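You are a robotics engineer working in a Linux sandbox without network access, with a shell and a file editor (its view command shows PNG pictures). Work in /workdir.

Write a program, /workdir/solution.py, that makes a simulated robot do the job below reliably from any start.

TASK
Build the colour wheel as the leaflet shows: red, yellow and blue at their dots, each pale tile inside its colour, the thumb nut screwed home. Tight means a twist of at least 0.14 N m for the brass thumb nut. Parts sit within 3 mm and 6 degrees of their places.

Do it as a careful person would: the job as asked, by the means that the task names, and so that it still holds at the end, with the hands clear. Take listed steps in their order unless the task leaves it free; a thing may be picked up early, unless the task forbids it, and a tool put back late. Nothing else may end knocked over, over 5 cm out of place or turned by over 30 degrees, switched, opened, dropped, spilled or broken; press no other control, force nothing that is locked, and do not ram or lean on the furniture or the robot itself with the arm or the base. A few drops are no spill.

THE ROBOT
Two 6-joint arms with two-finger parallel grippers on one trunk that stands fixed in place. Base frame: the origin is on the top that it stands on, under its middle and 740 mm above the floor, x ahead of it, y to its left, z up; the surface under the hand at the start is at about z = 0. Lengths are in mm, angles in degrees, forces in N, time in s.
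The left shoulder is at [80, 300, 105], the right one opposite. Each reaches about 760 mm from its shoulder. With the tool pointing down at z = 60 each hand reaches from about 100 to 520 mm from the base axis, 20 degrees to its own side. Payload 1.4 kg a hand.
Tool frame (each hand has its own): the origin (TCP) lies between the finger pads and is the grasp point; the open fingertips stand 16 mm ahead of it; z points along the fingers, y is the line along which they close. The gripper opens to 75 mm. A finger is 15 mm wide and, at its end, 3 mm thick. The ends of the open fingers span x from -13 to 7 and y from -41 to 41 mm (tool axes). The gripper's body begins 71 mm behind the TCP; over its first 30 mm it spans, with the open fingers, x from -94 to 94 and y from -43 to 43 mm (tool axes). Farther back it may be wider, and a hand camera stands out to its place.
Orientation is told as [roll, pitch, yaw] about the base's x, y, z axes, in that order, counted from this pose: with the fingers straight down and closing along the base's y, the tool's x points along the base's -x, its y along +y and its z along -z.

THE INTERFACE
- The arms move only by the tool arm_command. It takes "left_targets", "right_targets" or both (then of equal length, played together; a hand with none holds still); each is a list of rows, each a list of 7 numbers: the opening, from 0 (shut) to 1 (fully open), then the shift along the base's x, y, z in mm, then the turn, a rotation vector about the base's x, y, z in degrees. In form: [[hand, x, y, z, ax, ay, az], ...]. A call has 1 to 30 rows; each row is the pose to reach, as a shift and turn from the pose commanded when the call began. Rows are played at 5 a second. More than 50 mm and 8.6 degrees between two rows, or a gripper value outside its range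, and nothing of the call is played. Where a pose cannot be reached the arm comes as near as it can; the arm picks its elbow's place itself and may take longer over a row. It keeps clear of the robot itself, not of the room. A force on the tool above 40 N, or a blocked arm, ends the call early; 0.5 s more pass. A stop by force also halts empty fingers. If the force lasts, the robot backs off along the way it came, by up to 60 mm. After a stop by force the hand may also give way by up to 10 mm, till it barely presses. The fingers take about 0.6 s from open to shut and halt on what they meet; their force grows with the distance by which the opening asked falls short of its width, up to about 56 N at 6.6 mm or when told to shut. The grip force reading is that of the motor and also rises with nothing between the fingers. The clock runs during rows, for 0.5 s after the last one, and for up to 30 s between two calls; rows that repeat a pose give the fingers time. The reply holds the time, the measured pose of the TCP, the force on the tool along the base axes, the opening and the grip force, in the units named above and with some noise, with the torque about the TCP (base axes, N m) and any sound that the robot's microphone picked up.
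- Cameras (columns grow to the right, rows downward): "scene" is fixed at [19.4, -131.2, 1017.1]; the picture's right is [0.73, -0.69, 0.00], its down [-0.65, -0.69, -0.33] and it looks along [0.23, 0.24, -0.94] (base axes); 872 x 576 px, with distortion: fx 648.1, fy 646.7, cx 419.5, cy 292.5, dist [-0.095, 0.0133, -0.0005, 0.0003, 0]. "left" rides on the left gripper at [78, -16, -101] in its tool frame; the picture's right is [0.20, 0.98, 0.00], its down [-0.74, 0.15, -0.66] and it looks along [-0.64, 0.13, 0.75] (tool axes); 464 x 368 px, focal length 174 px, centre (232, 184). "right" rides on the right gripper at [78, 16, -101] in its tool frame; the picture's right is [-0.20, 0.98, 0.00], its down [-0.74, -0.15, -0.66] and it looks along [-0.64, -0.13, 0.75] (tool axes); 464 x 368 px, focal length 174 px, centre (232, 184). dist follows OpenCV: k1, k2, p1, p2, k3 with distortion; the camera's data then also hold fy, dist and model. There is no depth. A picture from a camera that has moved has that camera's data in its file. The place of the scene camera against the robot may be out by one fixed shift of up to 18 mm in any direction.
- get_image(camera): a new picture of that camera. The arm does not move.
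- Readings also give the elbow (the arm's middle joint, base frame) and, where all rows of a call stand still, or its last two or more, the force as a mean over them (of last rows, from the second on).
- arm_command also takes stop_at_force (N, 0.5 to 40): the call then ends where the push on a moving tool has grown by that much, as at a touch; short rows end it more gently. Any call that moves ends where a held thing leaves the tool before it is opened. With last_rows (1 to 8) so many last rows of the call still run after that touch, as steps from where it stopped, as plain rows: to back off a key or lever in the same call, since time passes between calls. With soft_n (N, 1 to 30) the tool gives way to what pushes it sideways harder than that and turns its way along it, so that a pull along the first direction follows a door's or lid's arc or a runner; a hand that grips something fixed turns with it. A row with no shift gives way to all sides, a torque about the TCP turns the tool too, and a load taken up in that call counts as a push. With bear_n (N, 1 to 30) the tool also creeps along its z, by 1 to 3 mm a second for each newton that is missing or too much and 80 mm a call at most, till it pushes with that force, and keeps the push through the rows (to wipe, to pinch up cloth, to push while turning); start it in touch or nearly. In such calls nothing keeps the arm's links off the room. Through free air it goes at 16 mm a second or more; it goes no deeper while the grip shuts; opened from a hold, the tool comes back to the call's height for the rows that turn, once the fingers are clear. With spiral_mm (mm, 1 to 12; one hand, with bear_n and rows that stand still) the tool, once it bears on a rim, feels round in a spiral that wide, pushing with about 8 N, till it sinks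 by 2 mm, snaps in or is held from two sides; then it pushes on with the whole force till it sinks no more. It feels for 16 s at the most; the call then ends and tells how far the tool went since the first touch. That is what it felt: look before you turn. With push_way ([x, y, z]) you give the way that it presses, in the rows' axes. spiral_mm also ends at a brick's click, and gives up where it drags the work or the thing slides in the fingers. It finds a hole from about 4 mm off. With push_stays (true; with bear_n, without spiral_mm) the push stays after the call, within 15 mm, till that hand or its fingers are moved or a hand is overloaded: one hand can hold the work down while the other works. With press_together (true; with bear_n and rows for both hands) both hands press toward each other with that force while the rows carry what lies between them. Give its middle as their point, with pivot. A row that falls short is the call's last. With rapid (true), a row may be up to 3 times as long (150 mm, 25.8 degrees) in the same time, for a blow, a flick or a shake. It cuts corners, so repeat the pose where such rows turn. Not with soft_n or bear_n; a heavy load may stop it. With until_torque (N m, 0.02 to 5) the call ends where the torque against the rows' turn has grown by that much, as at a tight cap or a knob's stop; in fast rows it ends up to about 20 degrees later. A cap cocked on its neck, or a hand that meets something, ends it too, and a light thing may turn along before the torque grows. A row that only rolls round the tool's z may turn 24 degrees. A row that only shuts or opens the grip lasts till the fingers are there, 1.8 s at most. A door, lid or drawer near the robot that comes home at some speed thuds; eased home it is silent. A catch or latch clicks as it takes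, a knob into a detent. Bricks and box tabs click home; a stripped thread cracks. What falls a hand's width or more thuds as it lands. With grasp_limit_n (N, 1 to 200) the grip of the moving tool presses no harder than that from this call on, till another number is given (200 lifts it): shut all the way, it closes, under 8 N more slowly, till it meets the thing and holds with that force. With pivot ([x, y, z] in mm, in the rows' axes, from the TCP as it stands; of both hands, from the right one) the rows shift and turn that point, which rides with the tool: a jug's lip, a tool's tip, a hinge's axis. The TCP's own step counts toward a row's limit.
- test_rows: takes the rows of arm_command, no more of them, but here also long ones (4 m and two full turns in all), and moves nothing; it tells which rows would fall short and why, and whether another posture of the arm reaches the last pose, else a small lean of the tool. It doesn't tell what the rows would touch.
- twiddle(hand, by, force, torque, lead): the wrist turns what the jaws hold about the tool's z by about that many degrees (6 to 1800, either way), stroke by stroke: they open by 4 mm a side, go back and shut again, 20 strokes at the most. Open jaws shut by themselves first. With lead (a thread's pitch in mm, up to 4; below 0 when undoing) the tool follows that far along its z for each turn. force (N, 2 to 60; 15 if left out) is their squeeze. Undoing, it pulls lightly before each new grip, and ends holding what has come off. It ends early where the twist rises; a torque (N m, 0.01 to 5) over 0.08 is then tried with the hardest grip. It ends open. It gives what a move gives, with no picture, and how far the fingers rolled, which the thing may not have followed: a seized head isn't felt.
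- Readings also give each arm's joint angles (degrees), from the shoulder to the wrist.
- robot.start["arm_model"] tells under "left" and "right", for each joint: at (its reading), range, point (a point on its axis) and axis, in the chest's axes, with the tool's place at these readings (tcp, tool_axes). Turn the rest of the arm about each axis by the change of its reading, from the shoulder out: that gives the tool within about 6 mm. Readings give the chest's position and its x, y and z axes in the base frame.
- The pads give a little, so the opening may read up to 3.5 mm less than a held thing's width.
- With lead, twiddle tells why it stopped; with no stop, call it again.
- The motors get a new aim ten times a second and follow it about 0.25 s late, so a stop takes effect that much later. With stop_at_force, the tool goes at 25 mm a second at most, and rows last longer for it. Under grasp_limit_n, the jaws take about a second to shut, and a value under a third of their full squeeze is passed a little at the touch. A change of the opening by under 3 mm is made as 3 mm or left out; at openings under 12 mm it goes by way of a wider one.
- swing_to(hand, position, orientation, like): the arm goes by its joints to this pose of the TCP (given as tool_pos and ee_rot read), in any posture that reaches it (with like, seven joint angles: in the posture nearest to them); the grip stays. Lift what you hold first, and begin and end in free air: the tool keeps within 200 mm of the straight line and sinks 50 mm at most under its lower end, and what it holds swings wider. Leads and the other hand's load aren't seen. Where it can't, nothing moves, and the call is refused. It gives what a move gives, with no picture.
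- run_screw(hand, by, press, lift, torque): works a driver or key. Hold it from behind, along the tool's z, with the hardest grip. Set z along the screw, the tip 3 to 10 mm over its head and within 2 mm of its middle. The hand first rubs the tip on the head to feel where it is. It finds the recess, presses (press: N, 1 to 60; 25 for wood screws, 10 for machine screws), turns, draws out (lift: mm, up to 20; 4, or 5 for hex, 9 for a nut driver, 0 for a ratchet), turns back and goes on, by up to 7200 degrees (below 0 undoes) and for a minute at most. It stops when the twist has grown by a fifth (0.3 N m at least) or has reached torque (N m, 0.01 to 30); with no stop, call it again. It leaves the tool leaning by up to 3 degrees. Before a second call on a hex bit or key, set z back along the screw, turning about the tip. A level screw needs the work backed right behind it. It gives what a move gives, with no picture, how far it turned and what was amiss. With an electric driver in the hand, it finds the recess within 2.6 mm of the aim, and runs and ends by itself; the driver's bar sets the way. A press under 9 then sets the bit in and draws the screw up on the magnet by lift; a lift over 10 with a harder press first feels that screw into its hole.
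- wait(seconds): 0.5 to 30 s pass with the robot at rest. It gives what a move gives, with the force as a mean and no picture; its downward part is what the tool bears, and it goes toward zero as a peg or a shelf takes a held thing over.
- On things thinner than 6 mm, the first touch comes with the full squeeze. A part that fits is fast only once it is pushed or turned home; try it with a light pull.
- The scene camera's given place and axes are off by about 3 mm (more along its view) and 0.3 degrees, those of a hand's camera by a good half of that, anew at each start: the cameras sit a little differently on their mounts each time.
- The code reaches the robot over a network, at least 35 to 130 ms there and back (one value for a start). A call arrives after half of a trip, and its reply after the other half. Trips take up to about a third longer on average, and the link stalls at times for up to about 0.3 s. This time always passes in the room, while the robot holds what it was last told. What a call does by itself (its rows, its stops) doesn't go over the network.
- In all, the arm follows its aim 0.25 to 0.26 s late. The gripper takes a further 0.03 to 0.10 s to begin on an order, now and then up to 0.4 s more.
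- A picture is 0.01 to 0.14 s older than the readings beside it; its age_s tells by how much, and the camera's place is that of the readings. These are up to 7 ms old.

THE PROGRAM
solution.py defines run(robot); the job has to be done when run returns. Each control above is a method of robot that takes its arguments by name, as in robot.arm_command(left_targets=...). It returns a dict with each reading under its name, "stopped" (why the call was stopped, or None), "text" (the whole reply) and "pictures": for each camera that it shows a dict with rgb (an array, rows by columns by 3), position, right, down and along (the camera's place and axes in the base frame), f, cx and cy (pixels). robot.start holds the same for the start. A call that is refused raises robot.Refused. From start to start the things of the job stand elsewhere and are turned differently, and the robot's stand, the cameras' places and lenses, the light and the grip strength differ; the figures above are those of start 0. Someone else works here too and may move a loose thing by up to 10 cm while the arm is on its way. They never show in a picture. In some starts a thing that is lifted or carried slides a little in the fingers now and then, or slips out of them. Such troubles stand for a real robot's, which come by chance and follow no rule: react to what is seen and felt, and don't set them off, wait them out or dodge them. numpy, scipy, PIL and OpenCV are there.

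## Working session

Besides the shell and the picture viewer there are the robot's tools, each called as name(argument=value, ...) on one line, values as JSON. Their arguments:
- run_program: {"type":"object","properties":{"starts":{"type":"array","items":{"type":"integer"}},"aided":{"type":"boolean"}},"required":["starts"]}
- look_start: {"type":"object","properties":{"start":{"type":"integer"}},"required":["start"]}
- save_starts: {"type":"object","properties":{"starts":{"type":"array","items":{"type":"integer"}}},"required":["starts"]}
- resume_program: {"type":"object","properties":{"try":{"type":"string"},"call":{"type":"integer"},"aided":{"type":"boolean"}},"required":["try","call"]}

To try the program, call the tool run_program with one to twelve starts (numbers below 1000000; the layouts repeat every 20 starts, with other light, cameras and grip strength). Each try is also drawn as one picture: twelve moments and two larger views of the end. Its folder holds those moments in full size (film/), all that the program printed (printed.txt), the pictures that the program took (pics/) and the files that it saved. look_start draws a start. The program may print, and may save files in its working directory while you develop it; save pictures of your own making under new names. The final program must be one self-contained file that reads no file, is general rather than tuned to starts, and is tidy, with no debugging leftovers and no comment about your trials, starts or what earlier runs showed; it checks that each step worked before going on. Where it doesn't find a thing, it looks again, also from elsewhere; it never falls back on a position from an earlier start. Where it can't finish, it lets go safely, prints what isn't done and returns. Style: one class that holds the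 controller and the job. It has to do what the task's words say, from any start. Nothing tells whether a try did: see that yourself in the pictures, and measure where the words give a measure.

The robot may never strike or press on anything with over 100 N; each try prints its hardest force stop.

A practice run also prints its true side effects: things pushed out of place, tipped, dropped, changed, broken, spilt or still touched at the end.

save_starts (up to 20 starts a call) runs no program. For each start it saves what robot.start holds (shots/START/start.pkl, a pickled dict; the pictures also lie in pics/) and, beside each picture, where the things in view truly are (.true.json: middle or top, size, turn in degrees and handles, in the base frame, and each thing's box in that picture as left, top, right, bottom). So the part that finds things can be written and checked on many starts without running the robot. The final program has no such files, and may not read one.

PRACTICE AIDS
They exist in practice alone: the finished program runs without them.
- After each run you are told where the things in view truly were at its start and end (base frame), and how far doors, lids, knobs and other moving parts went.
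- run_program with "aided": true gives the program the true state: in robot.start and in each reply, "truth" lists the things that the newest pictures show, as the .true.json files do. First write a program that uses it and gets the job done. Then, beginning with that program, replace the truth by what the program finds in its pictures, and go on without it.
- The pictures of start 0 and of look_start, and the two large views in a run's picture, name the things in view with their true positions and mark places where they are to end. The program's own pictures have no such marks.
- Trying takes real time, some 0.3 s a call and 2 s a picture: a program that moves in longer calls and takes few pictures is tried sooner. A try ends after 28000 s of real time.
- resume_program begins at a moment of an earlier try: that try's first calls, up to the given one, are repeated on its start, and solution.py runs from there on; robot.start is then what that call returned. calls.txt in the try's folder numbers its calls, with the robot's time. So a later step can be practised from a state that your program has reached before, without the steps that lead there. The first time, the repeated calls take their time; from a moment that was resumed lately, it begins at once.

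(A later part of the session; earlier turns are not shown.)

```bash
cd /workdir && sed -n 470,642p src/c_job.py
```

```text
        return best

    def free_spot(self, part, yaw):
        """A pose with this yaw on the bare table between the arms, and the room that a part has there."""
        obstacles = [((0, 0), 60), (self.arms[0].board[:2, 3], BOARD_RADIUS)] + [(xy, 70) for xy in self.homes]
        obstacles += [(other.seen.pose[:2, 3], other.shape.span) for other in self.parts
                      if other.seen and other is not part]
        places = np.array(list(product(np.arange(100, self.far - 100, 10), range(-120, 121, 10))))
        outlines = places[:, None] + carry(level_pose(0, 0, 0, yaw), raised(part.shape.points[::3], 0))[:, :2]
        room = np.min([np.linalg.norm(outlines - xy, axis=2).min(1) - radius for xy, radius in obstacles], axis=0)
        best = np.argmax(np.minimum(room, 35) - np.linalg.norm(places - (210, 0), axis=1) / 20)
        return level_pose(*places[best], 0, yaw), room[best]

    def plan(self, part):
        """The arm, grasp and target for a part's next move, and the step that ends it: in its place, or on the way."""
        def direct(source):
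            return self.best_move(part, source, lambda arm: alike_poses(part.shape, arm.board @ part.seat),
                                  entry_of(part), part.shape is NUT)

        if part.shape.lie is not None:
            return self.plan_turn(part)
        lying, deliver = levelled(part.seen.pose), self.insert
        cost, *move = (np.inf,) if part.fallen else direct(lying)
        for yaw in np.arange(0, part.shape.period or 1e-3, np.pi / 6):
            spot, room = self.free_spot(part, yaw)
            onward = 3.5 + max(0, 20 - room) / 2
            onward += direct(spot)[0] if onward + 0.5 < cost else np.inf
            if onward < cost:
                stops = alike_poses(part.shape, spot)
                first, *way = self.best_move(part, lying, lambda arm: stops, pose_of((0, 0, 15)))
                if first + onward < cost:
                    cost, move, deliver = first + onward, way, self.set_down
        if cost == np.inf:
            raise RuntimeError(f"the {part.name} is out of reach")
        self.note('PLAN', part.name, move[0].side, 'cost', cost, 'yaw', yaw_of(move[1] @ DOWN) / DEG, 'lean', tilt_of(move[1]) / DEG, 'relay', deliver == self.set_down, move[2][:2, 3])  #DEV
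        return (*move, deliver)

    def plan_turn(self, nut):
        """The same for a nut that isn't upright: to the middle of an emptied tray, or a quarter turn there."""
        def strain(arm, pose):
            return self.strain(arm, pose @ first) + self.strain(arm, pose @ last)

        first, last = (upright(0, 0, z, 0, lean * DEG) @ pose_of((0, 0, 4 - TIP)) for z, lean in nut.shape.stroke)
        lying, spots = levelled(nut.seen.pose), {}
        for arm in self.arms:
            x, y = np.mean([xy for xy in self.homes if arm.sign * (xy[1] - arm.board[1, 3]) > 0], axis=0)
            poses = [level_pose(x - 30, y, TRAY_Z, yaw * DEG) for yaw in range(0, 360, 10)]
            spots[arm.side] = [pose for pose in poses if strain(arm, pose) < 1]
            pose = min(alike_poses(nut.shape, lying), key=lambda pose: strain(arm, pose))
            if gap(pose, poses[0]) < 35 and strain(arm, pose) < 4:
                self.note('PLAN turn', arm.side, _shape_name(nut.shape), strain(arm, pose), yaw_of(pose) / DEG)  #DEV
                nut.seen.pose = pose
                return arm, first, pose @ last @ inverse(first), self.turn_over
        cost, *move = self.best_move(nut, lying, lambda arm: spots[arm.side], pose_of((0, 0, 15)))
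        if cost == np.inf:
            raise RuntimeError("the thumb nut is out of reach")
        self.note('PLAN to turn', move[0].side, _shape_name(nut.shape), cost, move[2][:2, 3], yaw_of(move[2]) / DEG)  #DEV
        return (*move, self.set_down)

    # -------------------------------------------------------------------------------------- handling

    def refit(self, view, part, slack):
        """Bring a lying part's pose up to date if it is still there, give or take the slack."""
        thing, play = part.seen, ASKEW if part.fallen else FLAT
        steps = {0, -slack, slack}
        fit = max((fit_edges(view, part.shape, moved(thing.pose, shift), (8, 8, *play, 8), (6, 4, 2.5, 1.5, 1.5))
                   for shift in product(steps, steps, steps if part.fallen else [0])), key=share_of)
        glares = part.shape.lie is not None     # the nut's flat faces do, to a hand that leans back
        colour = thing.colours[0] if glares else colour_of(view, part.shape, fit.pose)
        self.note('refit', fit.share, fit.count, offset_of(inverse(thing.pose) @ fit.pose)[:3], 'z', fit.pose[2, 3], 'tilt', tilt_of(fit.pose) / DEG, colour[0], colour_misfit(part, [colour]))  #DEV
        self.log('fit', part.shape, fit)  #DEV
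        if fit.share < part.shape.least or fit.count < 30 or colour_misfit(part, [colour]) > 25:
            return False
        thing.pose, thing.colours = fit.pose if part.fallen else levelled(fit.pose), thing.colours + [colour]
        return True

    def approach(self, arm, part, grasp):
        """Bring the open fingers just above a part's grip, following it in pictures. False if it isn't there."""
        def above(height):
            return moved(levelled(thing.pose) @ grasp, (0, 0, height))

        thing = part.seen
        arm.opening, part.near = 2 * part.shape.radius + 11, thing.pose[:2, 3]
        self.travel(arm, above(32))
        view = self.look(arm)
        if not self.refit(view, part, 9):
            self.note('MOVED', part.name)  #DEV
            part.seen = None
            self.recognise(arm, view)
            return False
        if gap(self.tool(arm), above(32)) > 7:
            self.ease_to(arm, above(28))
        for tolerance in (2.5, 2.5, 4):
            self.ease_to(arm, above(8))
            self.refit(self.look(arm), part, 0)
            if gap(self.tool(arm), above(8)) < tolerance:
                self.share_out()
                return part.seen is thing
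        self.note('NO APPROACH')  #DEV
        return False

    def pick(self, arm, part, grasp):
        """Feel for the height of a part that the fingers are above, and lift it. False if that fails."""
        shape, lying = part.shape, levelled(part.seen.pose)
        resting = moved(grasp, (0, 0, -carry(grasp, FINGER)[:, 2].min() if shape.hole else 0))
        touched = self.touch_down(arm, lying @ resting)
        felt = self.tool(arm)[2, 3] - resting[2, 3]
        if felt > lying[2, 3] + (12 if part.fallen else 7):
            self.note('BLOCKED', felt - lying[2, 3])  #DEV
            return False
        if touched:
            lying[2, 3] = felt
        if shape.hole or not touched:
            self.ease_to(arm, lying @ grasp)
        self.set_jaws(arm, 0, grasp_limit_n=200)
        self.held, self.taken = part, inverse(self.tool(arm)) @ lying
        self.note('shut', self.width(arm), 'touched', touched, 'z', lying[2, 3], 'seen', part.seen.pose[2, 3], 'off', (grasp @ self.taken)[:3, 3])  #DEV
        self.taken[1, 3] = 0
        self.grip = self.taken
        if self.holding(arm):
            part.misses = []
            self.rise(arm, 30)
            view = self.look(arm)
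            if part is self.nut and shape is not ON_EDGE and view.pose[2, 2] > -0.9:    # its boss shows aslant
                self.note('SIDES', [self.fit_held(arm, view, s).share for s in (NUT, OVERTURNED)], _shape_name(shape))  #DEV
                part.shape = max(NUT, OVERTURNED, key=lambda side: self.fit_held(arm, view, side).share)
                part.seen.shape = part.shape
            if self.check_grip(arm, view):
                return True
        self.let_go(arm)
        return False

    def holding(self, arm):
        """Whether the jaws are as wide as the part in hand."""
        return abs(self.width(arm) + 1.5 - 2 * self.held.shape.radius) < 4

    def let_go(self, arm):
        """Open the jaws a little and draw them up; a part that they no longer hold counts as fallen."""
        part, pose = self.held, self.tool(arm) @ self.grip
        part.near, part.seen.pose = pose[:2, 3], levelled(pose, min(TRAY_Z, pose[2, 3]))
        part.fallen, self.held = not self.holding(arm), None
        if part.fallen:
            self.note('LOST', part.name, self.width(arm), pose[:3, 3])  #DEV
            print(f"The {part.name} isn't in the fingers.")
            part.seen = None
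        self.set_jaws(arm, 2 * part.shape.radius + 11)
        self.rise(arm, 30)

    def fit_held(self, arm, view, shape):
        """Fit a shape to what the fingers hold; that may have slid along the pads."""
        tool = self.tool(arm)
        return max((fit_edges(view, shape, tool @ pose_of((shift, 0, 0)) @ self.grip, (3, 0.5, 0.3, 0.4, 0.4, 6),
                              prior=tool @ self.taken, axes=tool) for shift in (0, -2.5, 2.5)), key=share_of)

    def check_grip(self, arm, view):
        """Measure how the held part sits in the fingers, and hide it in the view. False if it's gone."""
        shape, tool = self.held.shape, self.tool(arm)
        if not self.holding(arm):
            return False
        fit = self.fit_held(arm, view, shape)
        loose = max((fit_edges(view, shape, tool @ pose_of((0, 0, dz)) @ self.grip, (2, 0.5, 5, 1, 8, 6), (6, 4, 2.5, 1.5, 1.5), tool @ self.taken, tool) for dz in (0, 5)), key=share_of)  #DEV
        self.log('fit', shape, fit)  #DEV
        self.note('grip', fit.share, fit.count, 'change', offset_of(inverse(tool @ self.taken) @ fit.pose) / [1, 1, 1, DEG, DEG, DEG], 'at', (inverse(tool) @ fit.pose)[:3, 3], 'loose', loose.share, (inverse(tool) @ loose.pose)[:3, 3], turn_of(inverse(tool) @ loose.pose @ inverse(self.taken)) / DEG, 'true', self.truth(self.held, fit.pose))  #DEV
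        self.grip = inverse(tool) @ fit.pose
        hide(view, shape, fit.pose, 3)
        return True

    def hand_for(self, pose):
        """The tool pose that holds the part in this pose."""
        return pose @ inverse(self.grip)

    def held_offset(self, arm, pose):
        """How far the held part is from a pose, in that pose's axes."""
```

```bash
cd /workdir && sed -n 1,280p src/a_head.py
```

```text
"""Build the colour wheel: twelve tiles, then spacer, pointer and thumb nut, in the leaflet's order.

The arms' readings are degrees off and their joints stick, so each arm is first calibrated against
the board's white lattice. Parts are found by fitting their edges in the hand cameras' pictures, and
a held part is lined up with its place in one and the same picture. Lengths in mm, angles in radians
unless a name or call says otherwise; a pose is a 4 x 4 matrix.
"""
from contextlib import suppress
from itertools import product
from types import SimpleNamespace

import cv2
import numpy as np
from scipy.optimize import least_squares, linear_sum_assignment
from scipy.spatial.transform import Rotation

DEG = np.pi / 180
DOWN = np.diag([-1.0, 1.0, -1.0, 1.0])      # the tool with its fingers straight down
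JOINTS = [0, 1, 3, 4, 5, 6]                 # the readings that belong to real joints
DITHER = np.array([0.7, 1.2, -1.2, 0.9, 0.7, 0.9]) * DEG    # just beyond each joint's friction
STIFFNESS = np.array([80, 80, 80, 10, 10, 10]) * 1000.0     # of the joints, in N mm per radian
TIP = 16.0                                  # fingertips ahead of the TCP
OPEN = 75.0                                 # the widest opening
FINGER = np.array([[5, 0, 16], [-6, 0, 16], [5, 3, 16], [-6, 3, 16], [10, 0, -58], [10, 23, -58],
                   [-62, 0, -58], [-62, 23, -58], [10, 0, -72], [10, 24, -72]], float)
BODY = np.array([[-94, -43, -71], [-94, 43, -71], [94, -35, -85], [94, 35, -85]], float)    # the hand's corners

TRAY_Z, POCKET_Z, LATTICE_Z, POST_Z = 4.0, 11.5, 19.5, 69.5
BOARD_RADIUS, DOT_RADIUS = 116.0, 107.0
FLAT, ASKEW = (1.5, 0.7, 0.7), (4, 8, 8)    # play in height and tilt (degrees) of a part that was laid or fell
# The colours in the leaflet's order: the pockets' direction from the red dot (degrees), and the hue
# and saturation of the large and of the pale tile.
COLOURS = {"blue": (120, (223, 0.62), (217, 0.28)), "yellow": (240, (49, 0.74), (52, 0.29)),
           "red": (0, (0, 0.65), (0, 0.28)), "purple": (60, (268, 0.51), (270, 0.22)),
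           "green": (180, (133, 0.51), (121, 0.2)), "orange": (300, (23, 0.74), (27, 0.48))}
POINTER_YAW = 300 * DEG                     # the pointer lies on the line from blue to orange
HOVER = 6.0                                 # how far above the post a part is lined up
PITCH, TIGHT = 1.25, 0.14                   # the nut's thread, and its least twist in N m
# How a tile goes into its pocket. Each stage: outward and upward of its seat (mm), inner edge down
# and twist (degrees), push inward and downward (N), rows. The first is where it is lined up.
TIPPING = [(3.5, 17.0, 10, 0.0, 0.0, 0.0, 0),
           (3.5, 6.5, 10, 0.0, 0.0, 0.6, 5),
           (-0.7, 6.5, 10, 0.0, 2.0, 0.5, 8),
           (-0.7, 4.0, 7, 1.5, 2.0, 1.0, 3),
           (-0.7, 2.0, 4, -1.5, 2.0, 1.5, 4),
           (0.0, 0.0, 0, 0.0, 0.0, 2.5, 4)]


# ---------------------------------------------------------------------------------------- geometry

def pose_of(shift=(0, 0, 0), turn=(0, 0, 0)):
    """The pose with this translation and rotation vector."""
    pose = np.eye(4)
    pose[:3, :3] = cv2.Rodrigues(np.array(turn, float))[0]
    pose[:3, 3] = shift
    return pose


def level_pose(x, y, z, yaw):
    """A pose without tilt."""
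    return pose_of((x, y, z), (0, 0, yaw))


def inverse(pose):
    result = np.eye(4)
    result[:3, :3] = pose[:3, :3].T
    result[:3, 3] = -pose[:3, :3].T @ pose[:3, 3]
    return result


def turn_of(pose):
    """The rotation vector of a pose."""
    return Rotation.from_matrix(pose[:3, :3]).as_rotvec()


def offset_of(pose):
    """Translation and rotation vector as six numbers."""
    return np.r_[pose[:3, 3], turn_of(pose)]


def yaw_of(pose):
    return np.arctan2(pose[1, 0] - pose[0, 1], pose[0, 0] + pose[1, 1])


def levelled(pose, z=None):
    """The pose without its tilt, perhaps at another height."""
    return level_pose(pose[0, 3], pose[1, 3], pose[2, 3] if z is None else z, yaw_of(pose))


def moved(pose, shift=(0, 0, 0), turn=(0, 0, 0)):
    """The pose turned about its own origin and shifted, both in base axes."""
    result = pose_of(turn=turn) @ pose
    result[:3, 3] = pose[:3, 3] + shift
    return result


def at_height(pose, z):
    return moved(pose, (0, 0, z - pose[2, 3]))


def carry(pose, points):
    """Points given in the frame of a pose, in the frame that the pose is given in."""
    return points @ pose[:3, :3].T + pose[:3, 3]


def gap(a, b):
    """Horizontal distance between two poses."""
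    return np.hypot(*(a[:2, 3] - b[:2, 3]))


def wrap(angle, period=2 * np.pi):
    """The angle brought to within half a period of zero."""
    return (angle + period / 2) % period - period / 2


def axes_pose(axes, position):
    """The pose with these nearly orthonormal axes and this position."""
    u, _, v = np.linalg.svd(np.array(axes, float).T)
    pose = np.eye(4)
    pose[:3, :3] = u @ v
    pose[:3, 3] = position
    return pose


def read_tool(reply, side):
    """A tool's pose as its arm reads it."""
    turn = Rotation.from_euler("xyz", reply[side + "_ee_rot"], degrees=True).as_rotvec()
    return pose_of(reply[side + "_tool_pos"], turn) @ DOWN


def read_camera(picture):
    """A hand camera's pose as its arm reads it."""
    return axes_pose([picture["right"], picture["down"], picture["along"]], picture["position"])


# ------------------------------------------------------------------------------- shapes of the parts

def fan(first, last, count):
    """Unit vectors at evenly spaced angles."""
    angles = np.linspace(first, last, count)
    return np.c_[np.cos(angles), np.sin(angles)]


def circle(count):
    return fan(0, 2 * np.pi * (1 - 1 / count), count)


def raised(points, z):
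    """Points of a plane at this height."""
    return np.c_[points, np.full(len(points), float(z))]


def along(normals):
    """Directions of an outline with these outward normals."""
    return raised(np.c_[-normals[:, 1], normals[:, 0]], 0)


def sector_outline(inner, outer, inset, spacing):
    """Points and outward normals of a sixth of a ring, centred on the x axis."""
    points, normals = [], []
    for radius, sign in ((outer, 1), (inner, -1)):
        half = np.pi / 6 - np.arcsin((inset + 1.8) / radius)
        rays = fan(-half, half, int(2 * half * radius / spacing) + 2)
        points.append(rays * radius)
        normals.append(rays * sign)
    for sign in (1, -1):
        ray, normal = np.array([0.75 ** 0.5, sign * 0.5]), np.array([-0.5, sign * 0.75 ** 0.5])
        radii = np.linspace(inner + 1.8, outer - 1.8, int((outer - inner) / spacing))
        points.append(radii[:, None] * ray - inset * normal)
        normals.append(np.tile(normal, (len(radii), 1)))
    return np.vstack(points), np.vstack(normals)


def blade_outline():
    """Points and outward normals of the pointer's two blades."""
    x = np.linspace(16, 70, 16)
    points = np.c_[x, 9.5 - x / 9]
    normals = np.tile(np.array([1, 9]) / np.hypot(1, 9), (len(x), 1))
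    flips = [(1, 1), (1, -1), (-1, 1), (-1, -1)]
    return np.vstack([points * f for f in flips]), np.vstack([normals * f for f in flips])


def make_shape(radius, foot, top, hole, grip_z, period, outline=None, plate=None, seat_radius=0.0, least=0.62):
    """An upright cylinder (knob, hub or body) and perhaps a flat plate; the origin is under the cylinder.

    The shape repeats after a turn by the period (0 if it's round); at least that share of its edges must be seen.
    """
    points, normals = outline or (circle(24) * radius, circle(24))
    points = points - (seat_radius, 0)
    return SimpleNamespace(radius=radius, foot=foot, top=top, hole=hole, grip_z=grip_z, period=period,
                           points=points, normals=normals, plate=plate, seat_radius=seat_radius, least=least,
                           face=plate[1] if plate else top, span=np.linalg.norm(points, axis=1).max() + 2, lie=None)


def make_posture(lie, turned, stroke, **changes):
    """The shape of a nut that isn't upright; lie is the pose of the upright nut's frame in this shape's.

    The stroke gives the grip's height and the hand's lean (degrees) before and after a tip toward the turned shape.
    """
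    return SimpleNamespace(**{**vars(NUT), "foot": 0, "lie": lie, "turned": turned, "stroke": stroke, **changes})


LARGE = make_shape(6.5, 10, 27, 0, 26.0, 2 * np.pi, sector_outline(58.7, 97.3, 2.7, 2.6), (0, 10), 78.0)
SMALL = make_shape(6.5, 10, 27, 0, 26.0, 2 * np.pi, sector_outline(22.7, 53.3, 2.7, 1.8), (0, 10), 38.0)
SPACER = make_shape(11.9, 1, 24, 4.4, 25.0, 0)
POINTER = make_shape(13.0, 0, 14, 4.4, 19.0, np.pi, blade_outline(), (1.5, 8.4))
NUT = make_shape(13.3, 3, 14, 4.2, 19.0, 0, least=0.5)
ON_EDGE = make_posture(pose_of((-9, 0, 13.6), (0, np.pi / 2, 0)), NUT, ((13.5, -30), (11, 42)),
                       top=27, grip_z=23.0, period=2 * np.pi)
OVERTURNED = make_posture(pose_of((0, 0, 14), (0, np.pi, 0)), ON_EDGE, ((7.5, -32), (15, 44)), face=10, grip_z=18.0)
POSTURES = (NUT, ON_EDGE, OVERTURNED)


def flanks(radius, heights, eye):
    """Points on the two lines that bound an upright cylinder as seen from the eye."""
    half = np.arccos(min(1, radius / np.hypot(*eye[:2])))
    rays = fan(-half, half, 2) @ level_pose(0, 0, 0, np.arctan2(eye[1], eye[0]))[:2, :2].T
    return np.vstack([raised(rays * radius, z) for z in heights])


def nut_edges(eye):
    """Points and directions of the edges of the nut's rim, boss and bore that show from an eye on any side."""
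    rings = [(circle(count), radius, z) for count, radius, z in
             ((40, 13.6, 14), (40, 13.6, 4.5), (28, 9, 0), (16, 4.2, 14), (16, 4.2, 0))]
    sides = flanks(13.6, (6, 8, 10, 12), eye)
    points = np.vstack([raised(rays * radius, z) for rays, radius, z in rings] + [sides])
    directions = np.vstack([along(rays) for rays, _, _ in rings] + [np.tile([0, 0, 1.0], (len(sides), 1))])
    sight = (eye - points) / np.linalg.norm(eye - points, axis=1, keepdims=True)
    x, y, z = (points + sight * np.arange(1, 28)[:, None, None]).T
    shown = ~((np.hypot(x, y) < np.where(z > 4.7, 13.3, 8.7)) & (abs(z - 7) < 6.8)).any(1)
    return points[shown], directions[shown]


def part_edges(shape, eye):
    """Points and directions of the edges that show from an eye given in the part's frame."""
    if shape.lie is not None:
        points, directions = nut_edges(carry(inverse(shape.lie), eye))
        return carry(shape.lie, points), directions @ shape.lie[:3, :3].T
    points, directions = [], []

    def add(xy, normals, z, shown):
        points.append(raised(xy[shown], z))
        directions.append(along(normals[shown]))

    def facing(xy, normals, slant=0.22):
        return ((eye[:2] - xy) * normals).sum(1) > slant * eye[2]

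    if shape.plate:
        xy, normals = shape.points, shape.normals
        wall = facing(xy, normals, 0)       # of a wall seen at a grazing angle only the foot shows clearly
        for z, shown in ((shape.plate[1], ~wall | facing(xy, normals)), (shape.plate[0], wall)):
            sight = (eye[:2] - xy) * (shape.top - z) / (eye[2] - z)
            nearest = np.clip(-(xy * sight).sum(1) / ((sight ** 2).sum(1) + 1e-9), 0, 1)
            clear = np.linalg.norm(xy + nearest[:, None] * sight, axis=1) > shape.radius + 2
            add(xy, normals, z, shown & clear)
    rays = circle(int(shape.radius * 3))
    add(rays * shape.radius, rays, shape.top, slice(None))
    if shape.hole:
        add(circle(16) * shape.hole, circle(16), shape.top, slice(None))
    if shape is not POINTER:
        add(rays * shape.radius, rays, shape.foot, facing(rays * shape.radius, rays))
        if np.hypot(*eye[:2]) > 0.3 * eye[2]:
            points.append(flanks(shape.radius, np.arange(shape.foot + 2, shape.top - 1, 2.5), eye))
            directions.append(np.tile([0, 0, 1.0], (len(points[-1]), 1)))
    return np.vstack(points), np.vstack(directions)


def board_edges():
    """Edges of the white lattice and its dots, at z = 0, each running with the white on its left."""
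    points, normals = [circle(200) * BOARD_RADIUS], [circle(200)]
    for angle in range(0, 360, 60):
        turn = level_pose(0, 0, 0, angle * DEG)[:2, :2].T
        for inner, outer in ((58, 98), (22, 54)):
            xy, out = sector_outline(inner, outer, 2, 3.5)
            points.append(xy @ turn)
            normals.append(-out @ turn)
        if angle % 120 == 0:
            points.append((circle(14) * 6.5 + (DOT_RADIUS, 0)) @ turn)
            normals.append(-circle(14) @ turn)
    return raised(np.vstack(points), 0), along(np.vstack(normals))
```

```bash
cd /workdir && sed -n 280,521p src/a_head.py; cat src/b_arm.py
```

```text
    return raised(np.vstack(points), 0), along(np.vstack(normals))


BOARD_EDGES = board_edges()


# ------------------------------------------------------------------------------------------ pictures

def project(view, points):
    """Pixels of points given in the base frame; points behind the camera land outside the picture."""
    local = (points - view.pose[:3, 3]) @ view.pose[:3, :3]
    pixels = view.f * local[..., :2] / np.maximum(local[..., 2:], 1) + view.centre
    return np.where(local[..., 2:] > 1, np.clip(pixels, -4000, 4000), -4000.0)


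def sample(image, pixels, outside=0):
    """An image's values at these pixels."""
    pixels = np.atleast_2d(pixels).astype(np.float32)
    grid = pixels.reshape(len(pixels), -1, 2)
    values = cv2.remap(image, grid, None, cv2.INTER_LINEAR, borderMode=cv2.BORDER_CONSTANT,
                       borderValue=(outside,) * 4)
    return values.reshape(pixels.shape[:-1] + image.shape[2:])


def cover(mask, pixels, margin):
    """Mark the convex hull of these pixels, and a margin round it."""
    hull = cv2.convexHull(np.round(pixels).astype(np.int32))
    cv2.fillConvexPoly(mask, hull, 1)
    cv2.polylines(mask, [hull], True, 1, 2 * margin + 1)


def top_view(view, centre, half, z, scale):
    """The picture laid onto a level plane (rows along x, columns along y), where it's valid, and the grid."""
    steps = np.arange(-half, half, 1 / scale)
    x, y = np.meshgrid(centre[0] + steps, centre[1] + steps, indexing="ij")
    grid = np.stack([x, y, np.full_like(x, z)], -1)
    pixels = project(view, grid)
    return sample(view.image, pixels), sample(view.hidden, pixels, 1) == 0, grid


def peaks(score, count, radius, least):
    """Indices of the highest local maxima."""
    tops = (score == cv2.dilate(score, np.ones((2 * radius + 1,) * 2))) & (score > least)
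    places = np.argwhere(tops)
    return [tuple(p) for p in places[np.argsort(-score[tops])[:count]]]


def seek_edges(view, points, directions, reach, white):
    """Look across the model's edges for those in the picture: the points in sight, their normals and offsets."""
    pixels = project(view, points)
    usable = sample(view.hidden, pixels, 1) == 0
    points, pixels = points[usable], pixels[usable]
    if len(points) == 0:
        return points, pixels, np.zeros(0)
    run = project(view, points + 0.3 * directions[usable]) - pixels
    run /= np.linalg.norm(run, axis=1, keepdims=True) + 1e-9
    normals = np.c_[-run[:, 1], run[:, 0]]
    steps = np.arange(-np.ceil(2 * reach) - 2, np.ceil(2 * reach) + 3) / 2
    line = pixels[:, None] + normals[:, None] * steps[:, None]
    profile = sum(sample(view.image, line + side * run[:, None]) for side in (-1, 0, 1)) / 3
    if white:
        slope = profile[:, :-2].min(2) - profile[:, 2:].min(2)
    else:
        slope = np.linalg.norm(profile[:, :-2] - profile[:, 2:], axis=2)
    slope *= sample(view.hidden, line[:, 1:-1], 1) == 0
    before, middle, after, steps = slope[:, :-2], slope[:, 1:-1], slope[:, 2:], steps[2:-2]
    strength = np.where((middle >= before) & (middle >= after) & (middle > 5), middle, 0)
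    worth = np.sqrt(strength) if white else np.minimum(strength, 30)
    best = np.argmax(worth * np.exp(-0.5 * (steps / reach) ** 2), axis=1)
    a, b, c, found = (values[np.arange(len(best)), best] for values in (before, middle, after, strength))
    offsets = steps[best] + 0.25 * (a - c) / np.minimum(a - 2 * b + c, -1e-6)
    return points, normals, np.where(found > 0, offsets, np.nan)


def fit_edges(view, shape, pose, sigma, reaches=(4, 2.5, 1.5, 1.5), prior=None, axes=None):
    """Refine the pose of a part (or of the board, without a shape) until its edges lie on the picture's.

    sigma is the spread (mm, degrees) round the prior, in the axes of another pose; both are the given pose
    unless named. The result tells how many edge points were in sight and which share of them matched.
    """
    from_prior = inverse(pose if prior is None else prior)
    scaled = np.kron(np.eye(2), np.eye(3) if axes is None else (from_prior @ axes)[:3, :3]) / sigma
    scaled[:, 3:] /= DEG
    firmness = scaled @ scaled.T
    share, count = 0.0, 0
    for reach in reaches:
        local, directions = part_edges(shape, carry(inverse(pose), view.pose[:3, 3])) if shape else BOARD_EDGES
        points, normals, offsets = seek_edges(view, carry(pose, local), directions @ pose[:3, :3].T, reach, not shape)
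        count, found = len(points), np.isfinite(offsets)
        if found.sum() < 8:
            return SimpleNamespace(pose=pose, share=0.0, count=count)
        points, normals, offsets = points[found], normals[found], offsets[found]
        seen = carry(inverse(view.pose), points)
        pull = np.c_[normals, -(normals * seen[:, :2]).sum(1) / seen[:, 2]] * view.f / seen[:, 2:]
        pull = pull @ view.pose[:3, :3].T @ pose[:3, :3]
        jacobian = np.c_[pull, np.cross(carry(inverse(pose), points), pull)]
        so_far, step = offset_of(from_prior @ pose), np.zeros(6)
        for width in reach * np.array([1, 0.6, 0.4, 0.3, 0.3]):
            weights = 1 / (1 + ((offsets - jacobian @ step) / width) ** 2) / (0.4 * reach) ** 2
            information = jacobian.T @ (jacobian * weights[:, None]) + firmness
            step = np.linalg.solve(information, jacobian.T @ (weights * offsets) - firmness @ so_far)
        pose = pose @ pose_of(step[:3], step[3:])
        share = (abs(offsets - jacobian @ step) < 0.7).sum() / count
    return SimpleNamespace(pose=pose, share=share, count=count)


def share_of(fit):
    return fit.share


def colour_of(view, shape, pose):
    """Hue (degrees), saturation, brightness and doubt of each colour that a part's upper face may have.

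    There are several where a channel is overexposed, since that may be brighter than it shows.
    """
    if shape.plate:
        xy = shape.points - shape.normals * (1.0 if shape is POINTER else 3.0)
    else:
        xy = shape.normals * (shape.radius + shape.hole) / 2 * ((0.5, 1) if shape is ON_EDGE else 1)
    pixels = project(view, carry(pose, raised(xy, shape.face)))
    shown = sample(view.hidden, pixels, 1) == 0
    rgb = np.median(sample(view.image, pixels[shown]), axis=0) if shown.any() else np.zeros(3)
    gains = np.array(list(product(*[(1, 1.08, 1.16, 1.24) if level > 248 else (1,) for level in rgb])))
    colours = cv2.cvtColor((rgb * gains / view.white / 255).astype(np.float32)[None], cv2.COLOR_RGB2HSV)[0]
    return np.c_[colours, (((gains - 1) / 0.2) ** 2).sum(1)]


def spot_parts(view, shape, centre, floor, play):
    """Things of this shape that lie near the centre, with so much play in their height and tilt."""
    scale = 0.7
    image, valid, grid = top_view(view, centre, 140 + shape.span, floor + shape.face, scale)
    dx, dy = (cv2.Sobel(image, cv2.CV_32F, *order) / 8 for order in ((0, 1), (1, 0)))
    weight = cv2.erode(valid.astype(np.uint8), np.ones((3, 3))) / ((dx ** 2 + dy ** 2).sum(2) + 40)
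    fields = [cv2.GaussianBlur((field.sum(2) * weight).astype(np.float32), (0, 0), 0.9)
              for field in (dx ** 2 - dy ** 2, 2 * dx * dy)]
    points, normals = shape.points, shape.normals
    if shape.hole:
        points, normals = np.vstack([points, circle(8) * shape.hole]), np.vstack([normals, circle(8)])
    middle = int(shape.span * scale) + 1
    yaws = np.arange(0, shape.period - 1e-6, 3.5 / shape.span) if shape.plate else [0.0]
    best, best_yaw = np.zeros(valid.shape, np.float32), np.zeros(valid.shape)
    for yaw in yaws:
        turn = level_pose(0, 0, 0, yaw)[:2, :2].T
        cells = tuple(np.round(points @ turn * scale).astype(int).T + middle)
        doubled = 2 * (np.arctan2(normals[:, 1], normals[:, 0]) + yaw)
        score = 0
        for field, wave in zip(fields, (np.cos, np.sin)):
            kernel = np.zeros((2 * middle + 1,) * 2, np.float32)
            np.add.at(kernel, cells, wave(doubled) / len(points))
            score = score + cv2.filter2D(field, -1, kernel, borderType=cv2.BORDER_CONSTANT)
        best_yaw[score > best] = yaw
        best = np.maximum(best, score)
    fits = []
    for cell in peaks(best, 12, 2, 0.2):
        away = np.r_[grid[cell][:2] - view.pose[:2, 3], 0] / (view.pose[2, 3] - floor)
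        for slide, turn in product((0, 5), np.arange(12) * np.pi / 6 if shape is ON_EDGE else [0]):
            start = level_pose(*(np.r_[grid[cell][:2], floor] + slide * away), best_yaw[cell] + turn)
            fits.append(fit_edges(view, shape, start, (20, 20, *play, 20), (3, 2, 1.5)))
    found = []
    for fit in sorted(fits, key=lambda fit: -fit.share):
        if fit.share > 0.45 and fit.count > 30 and all(gap(fit.pose, other.pose) > 18 for other in found):
            whole = len(part_edges(shape, carry(inverse(fit.pose), view.pose[:3, 3]))[0])
            fit.shape, fit.worth = shape, fit.share * np.sqrt(min(1, fit.count / whole))
            fit.colours = [colour_of(view, shape, fit.pose)]
            found.append(fit)
    return found


def turn_to_dots(view, pose):
    """The board's pose turned in sixths till its x axis points at the red dot, and how clear that is."""
    rays = raised(circle(6) * DOT_RADIUS, 0)
    pixels = project(view, carry(pose, rays))
    beside = project(view, carry(pose @ level_pose(0, 0, 0, 8 * DEG), rays))
    shown = (sample(view.hidden, pixels, 1) == 0) & (sample(view.hidden, beside, 1) == 0)
    ratio = (sample(view.image, pixels) + 5) / (sample(view.image, beside) + 5)
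    tints = np.array([[1, 0.3, 0.3], [1, 1, 1], [0.35, 0.5, 0.95], [1, 1, 1], [1, 0.95, 0.35], [1, 1, 1]])
    ratio /= ratio.max(1, keepdims=True)
    misfit = [(((np.roll(ratio, -k, 0) - tints) ** 2).sum(1) * np.roll(shown, -k)).sum() for k in range(6)]
    first, second = np.argsort(misfit)[:2]
    return pose @ level_pose(0, 0, 0, first * np.pi / 3), misfit[second] - misfit[first]


def spot_board(view, pivot, tilts):
    """Search a whole picture for the board, allowing for a hand that leans by these tilts about the pivot."""
    scale, trials = 0.4, []
    radii = np.hypot(*np.mgrid[-52:53, -52:53]) / scale
    rim, around = (radii > 99) & (radii < 115), (abs(radii - DOT_RADIUS) > 11) & (abs(radii - DOT_RADIUS) < 21)
    for tilt in tilts:
        lean = pose_of(pivot, np.r_[tilt, 0]) @ pose_of(-pivot)
        leaning = SimpleNamespace(**{**vars(view), "pose": lean @ view.pose})
        image, valid, grid = top_view(leaning, pivot, 400, LATTICE_Z, scale)
        whiteness = image.min(2) / (image.max(2) + 30) * valid
        sums = [[cv2.filter2D(layer.astype(np.float32), -1, (band / band.sum()).astype(np.float32),
                              borderType=cv2.BORDER_CONSTANT) for layer in (whiteness, valid)]
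                for band in (rim, around)]
        (inside, inside_seen), (outside, outside_seen) = sums
        score = (inside / (inside_seen + 1e-3) - outside / (outside_seen + 1e-3)) * np.sqrt(abs(inside_seen))
        score[np.minimum(inside_seen, outside_seen) < 0.25] = 0
        trials += [(score[cell], inverse(lean), grid[cell]) for cell in peaks(score, 2, 8, 0.03)]
    spread = 0.7 if len(tilts) == 1 else 4
    sigma, fits = (30, 30, 4 * spread, spread, spread, 30), []
    for _, unlean, centre in sorted(trials, key=lambda trial: -trial[0])[:4]:
        for yaw in np.arange(0, 60, 10) * DEG:
            fits.append(fit_edges(view, None, unlean @ level_pose(*centre, yaw), sigma, (9, 6, 4, 2.5, 1.5)))
    best = max(fits, key=lambda fit: fit.share * fit.count, default=None)
    if best is None or best.share < 0.5 or best.count < 150:
        return None
    pose, clarity = turn_to_dots(view, best.pose)
    return fit_edges(view, None, pose, sigma, (2, 1.5)) if clarity > 0.12 else None


def rim_colours(view, board):
    """Samples of the board's white rim."""
    pixels = project(view, carry(board, raised(circle(90) * DOT_RADIUS, 0)))
    return sample(view.image, pixels)[sample(view.hidden, pixels, 1) == 0]


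def white_of(samples):
    """A camera's colour cast, from samples of something white that aren't overexposed."""
    samples = samples[np.argsort(samples.max(1))]
    samples = samples[:max(40, (samples.max(1) < 250).sum())]
    return np.median(samples / samples.max(1, keepdims=True), axis=0)


def hide(view, shape, pose, margin):
    """Mark the pixels that a part hides."""
    for outline, heights in ((circle(16) * shape.radius, (shape.foot, shape.top)), (shape.points, shape.plate)):
        if heights:
            corners = np.vstack([raised(outline, z) for z in heights])
            cover(view.hidden, project(view, carry(pose, corners)), margin)


def make_view(picture, pose, tool, opening, white):
    """A hand camera's picture with its true pose, and the pixels that the gripper hides."""
    image = cv2.GaussianBlur(np.asarray(picture["rgb"], np.float32), (0, 0), 0.6)
    view = SimpleNamespace(image=image, pose=pose, f=picture["f"], white=white,
                           centre=np.array([picture["cx"], picture["cy"]]) - 0.5,
                           hidden=np.ones(image.shape[:2], np.uint8))
    view.hidden[3:int(0.68 * len(image)), 3:-3] = 0
    for side in (1, -1):
        cover(view.hidden, project(view, carry(tool, (FINGER + (0, opening / 2, 0)) * (1, side, 1))), 3)
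    return view


# -------------------------------------------------------------------------------------------- an arm

def describe_arm(start, side):
    """An arm's geometry, and room for what is learnt about it."""
    model, chest = start["arm_model"][side], np.array(start["chest position"])
    axes, tool = np.array(model["axis"], float)[JOINTS], read_tool(start, side)
    arm = SimpleNamespace(side=side, sign=1 if side == "left" else -1,
                          at=np.radians(model["at"])[JOINTS], limits=np.radians(model["range"])[JOINTS],
                          axes=axes / np.linalg.norm(axes, axis=1, keepdims=True),
                          points=np.array(model["point"])[JOINTS] + chest,
                          home=axes_pose(model["tool_axes"], model["tcp"] + chest),
                          mount=inverse(tool) @ read_camera(start["pictures"][side]),
                          errors=np.zeros(15), white=np.ones(3), aim=tool, opening=OPEN, board=None, parked=True)
    arm.joints = solve(arm, tool, arm.at)
    return arm


def forward(arm, joints):
    """The tool's pose as the arm reads it, and its Jacobian."""
    pose, axes, points = np.eye(4), [], []
    for axis, point, angle in zip(arm.axes, arm.points, joints - arm.at):
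        axes.append(pose[:3, :3] @ axis)
        points.append(pose[:3, :3] @ point + pose[:3, 3])
        link = pose_of(turn=axis * angle)
        link[:3, 3] = point - link[:3, :3] @ point
        pose = pose @ link
    pose = pose @ arm.home
    return pose, np.vstack([np.cross(axes, pose[:3, 3] - points).T, np.transpose(axes)])


def solve(arm, pose, joints):
    """Joint readings for a pose as the arm reads it, or None."""
    for _ in range(25):
        now, jacobian = forward(arm, joints)
        miss = np.r_[pose[:3, 3] - now[:3, 3], turn_of(pose @ inverse(now))]
        if abs(miss).max() < 1e-3:
            return joints
        step = np.linalg.lstsq(jacobian, miss, rcond=None)[0]
        joints = joints + step * min(1, 0.5 / abs(step).max())
    return None


def true_tool(arm, joints, errors=None):
    """Where the tool really is. The errors are six joint offsets, six of the camera's mount and a shift."""
    errors = arm.errors if errors is None else errors
    return moved(forward(arm, joints + errors[:6])[0], errors[12:])


def true_mount(arm, errors=None):
    """Where the camera really sits in the tool's frame."""
    errors = arm.errors if errors is None else errors
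    return arm.mount @ pose_of(errors[6:9], errors[9:12])


def bearing(arm, pose):
    """Direction from the arm's base to a pose."""
    return np.arctan2(pose[1, 3] - arm.points[0, 1], pose[0, 3] - arm.points[0, 0])


def joints_for(arm, tool):
    """Joint readings that truly bring the tool to this pose, whatever the joints' limits, or None."""
    heading = bearing(arm, tool @ pose_of((-44, 0, -120)))
    roll = wrap(yaw_of(tool @ DOWN) - heading)
    seed = np.r_[heading / arm.axes[0, 2], np.radians([25, 85, 60, 90]), roll / arm.axes[5, 2]]
    joints = solve(arm, moved(tool, -arm.errors[12:]), seed)
    return None if joints is None else joints - arm.errors[:6]


def leeway(arm, joints):
    """How far the joints are from their limits."""
    if joints is None:
        return -np.inf
    return min((joints - arm.limits[:, 0]).min(), (arm.limits[:, 1] - joints).min())


def joints_leaning(arm, tool):
    """Joint readings for the pose, with the fingers leaning outward as far as the wrist's limit demands."""
    heading = bearing(arm, tool)
    for lean in np.arange(0, 45, 2) * DEG:
        joints = joints_for(arm, moved(tool, turn=lean * np.array([np.sin(heading), -np.cos(heading), 0])))
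        if leeway(arm, joints) > 2 * DEG:
            return joints
    return None


def joints_pushing(arm, tool, force):
    """The joints' aim with which the tool, held at this pose, pushes with this force."""
    joints = joints_leaning(arm, tool)
    return None if joints is None else joints + forward(arm, joints)[1][:3].T @ force / STIFFNESS


def upright(x, y, z, yaw, lean=0.0):
    """A tool pose with the fingers down, or leaning away from the camera."""
    return level_pose(x, y, z, yaw) @ DOWN @ pose_of(turn=(0, -lean, 0))
```

```bash
cd /workdir && cat tmp/nl.sh; ls -d */036* runs/036* 2>/dev/null | head -20; ls; cat tmp/g5.py
```

```text
#!/bin/bash
# nl.sh run : the nut's story
grep -v "ease miss\|nut turned\| board \|lineup\| grip \|posture?" runs/$1/notes.txt | sed -e "s/'name': 'brass thumb nut', //" | cut -c1-200
runs/036_start24014
runs/036_start24014
runs/036_start502
runs/036_start502
runs/036_start503
runs/036_start503
runs/036_start505
runs/036_start505
runs/036_start506
runs/036_start506
runs/036_start508
runs/036_start508
runs/036_start509
runs/036_start509
runs/036_start511
runs/036_start511
runs/036_start513
runs/036_start513
runs/036_start515
runs/036_start515
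build.py
bundle.py
cd.py
cd2.py
cd3.py
cd4.py
col.py
dev.py
exp_body.py
exp_in.py
exp_lib.py
exp_nut.py
fitb.py
fitk.py
fk2.py
fr.py
geo.py
geo2.py
geo3.py
geo4.py
gr.py
ih.py
kin.py
lag.py
ov.py
pics
runs
shots
sm.py
solution.py
sp.py
src
src_v1
src_v2
src_v3
src_v4
src_v5
src_v6
start0
stiff.py
tmp
tp.py
tplan.py
tv.py
def nut_truth(job):
    T = job.robot.truth or []
    T = T.get('things', []) if isinstance(T, dict) else T
    return next((t for t in T if 'nut' in t['name']), None)
def MAIN(job, rounds=2):
    nut = job.nut; real = job.insert; rng = np.random.default_rng(int(abs(job.robot.start['left_tool_pos'][0] * 997 + job.robot.start['right_tool_pos'][2] * 7919))); done = [0]
    def insert(arm, target):
        if job.held is not nut or nut.shape is not NUT: return real(arm, target)
        job.note('ARRIVED', str(nut_truth(job)))
        if done[0] >= rounds: return real(arm, target)
        done[0] += 1
        here = job.tool(arm); goal = job.hand_for(target @ entry_of(nut))
        share = rng.uniform(0, 1) ** 1.5
        xy = here[:2, 3] + share * (goal[:2, 3] - here[:2, 3])
        heading = bearing(arm, level_pose(*xy, 0, 0))
        for _ in range(50):
            pose = upright(*xy, 0, heading + rng.uniform(-1.5, 1.5), rng.uniform(0, 25) * DEG)
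            pose = at_height(pose, job.cruising_height(arm, pose) + rng.uniform(0, 10))
            if job.strain(arm, pose) < 3: break
        job.travel(arm, pose)
        job.note('DROP', done[0], pose[:3, 3], tilt_of(pose) / DEG)
        job.set_jaws(arm, 45); job.set_jaws(arm, 0); job.let_go(arm)
        job.checkpoint('dropped')
        return False
    job.insert = insert
    job.work()
```

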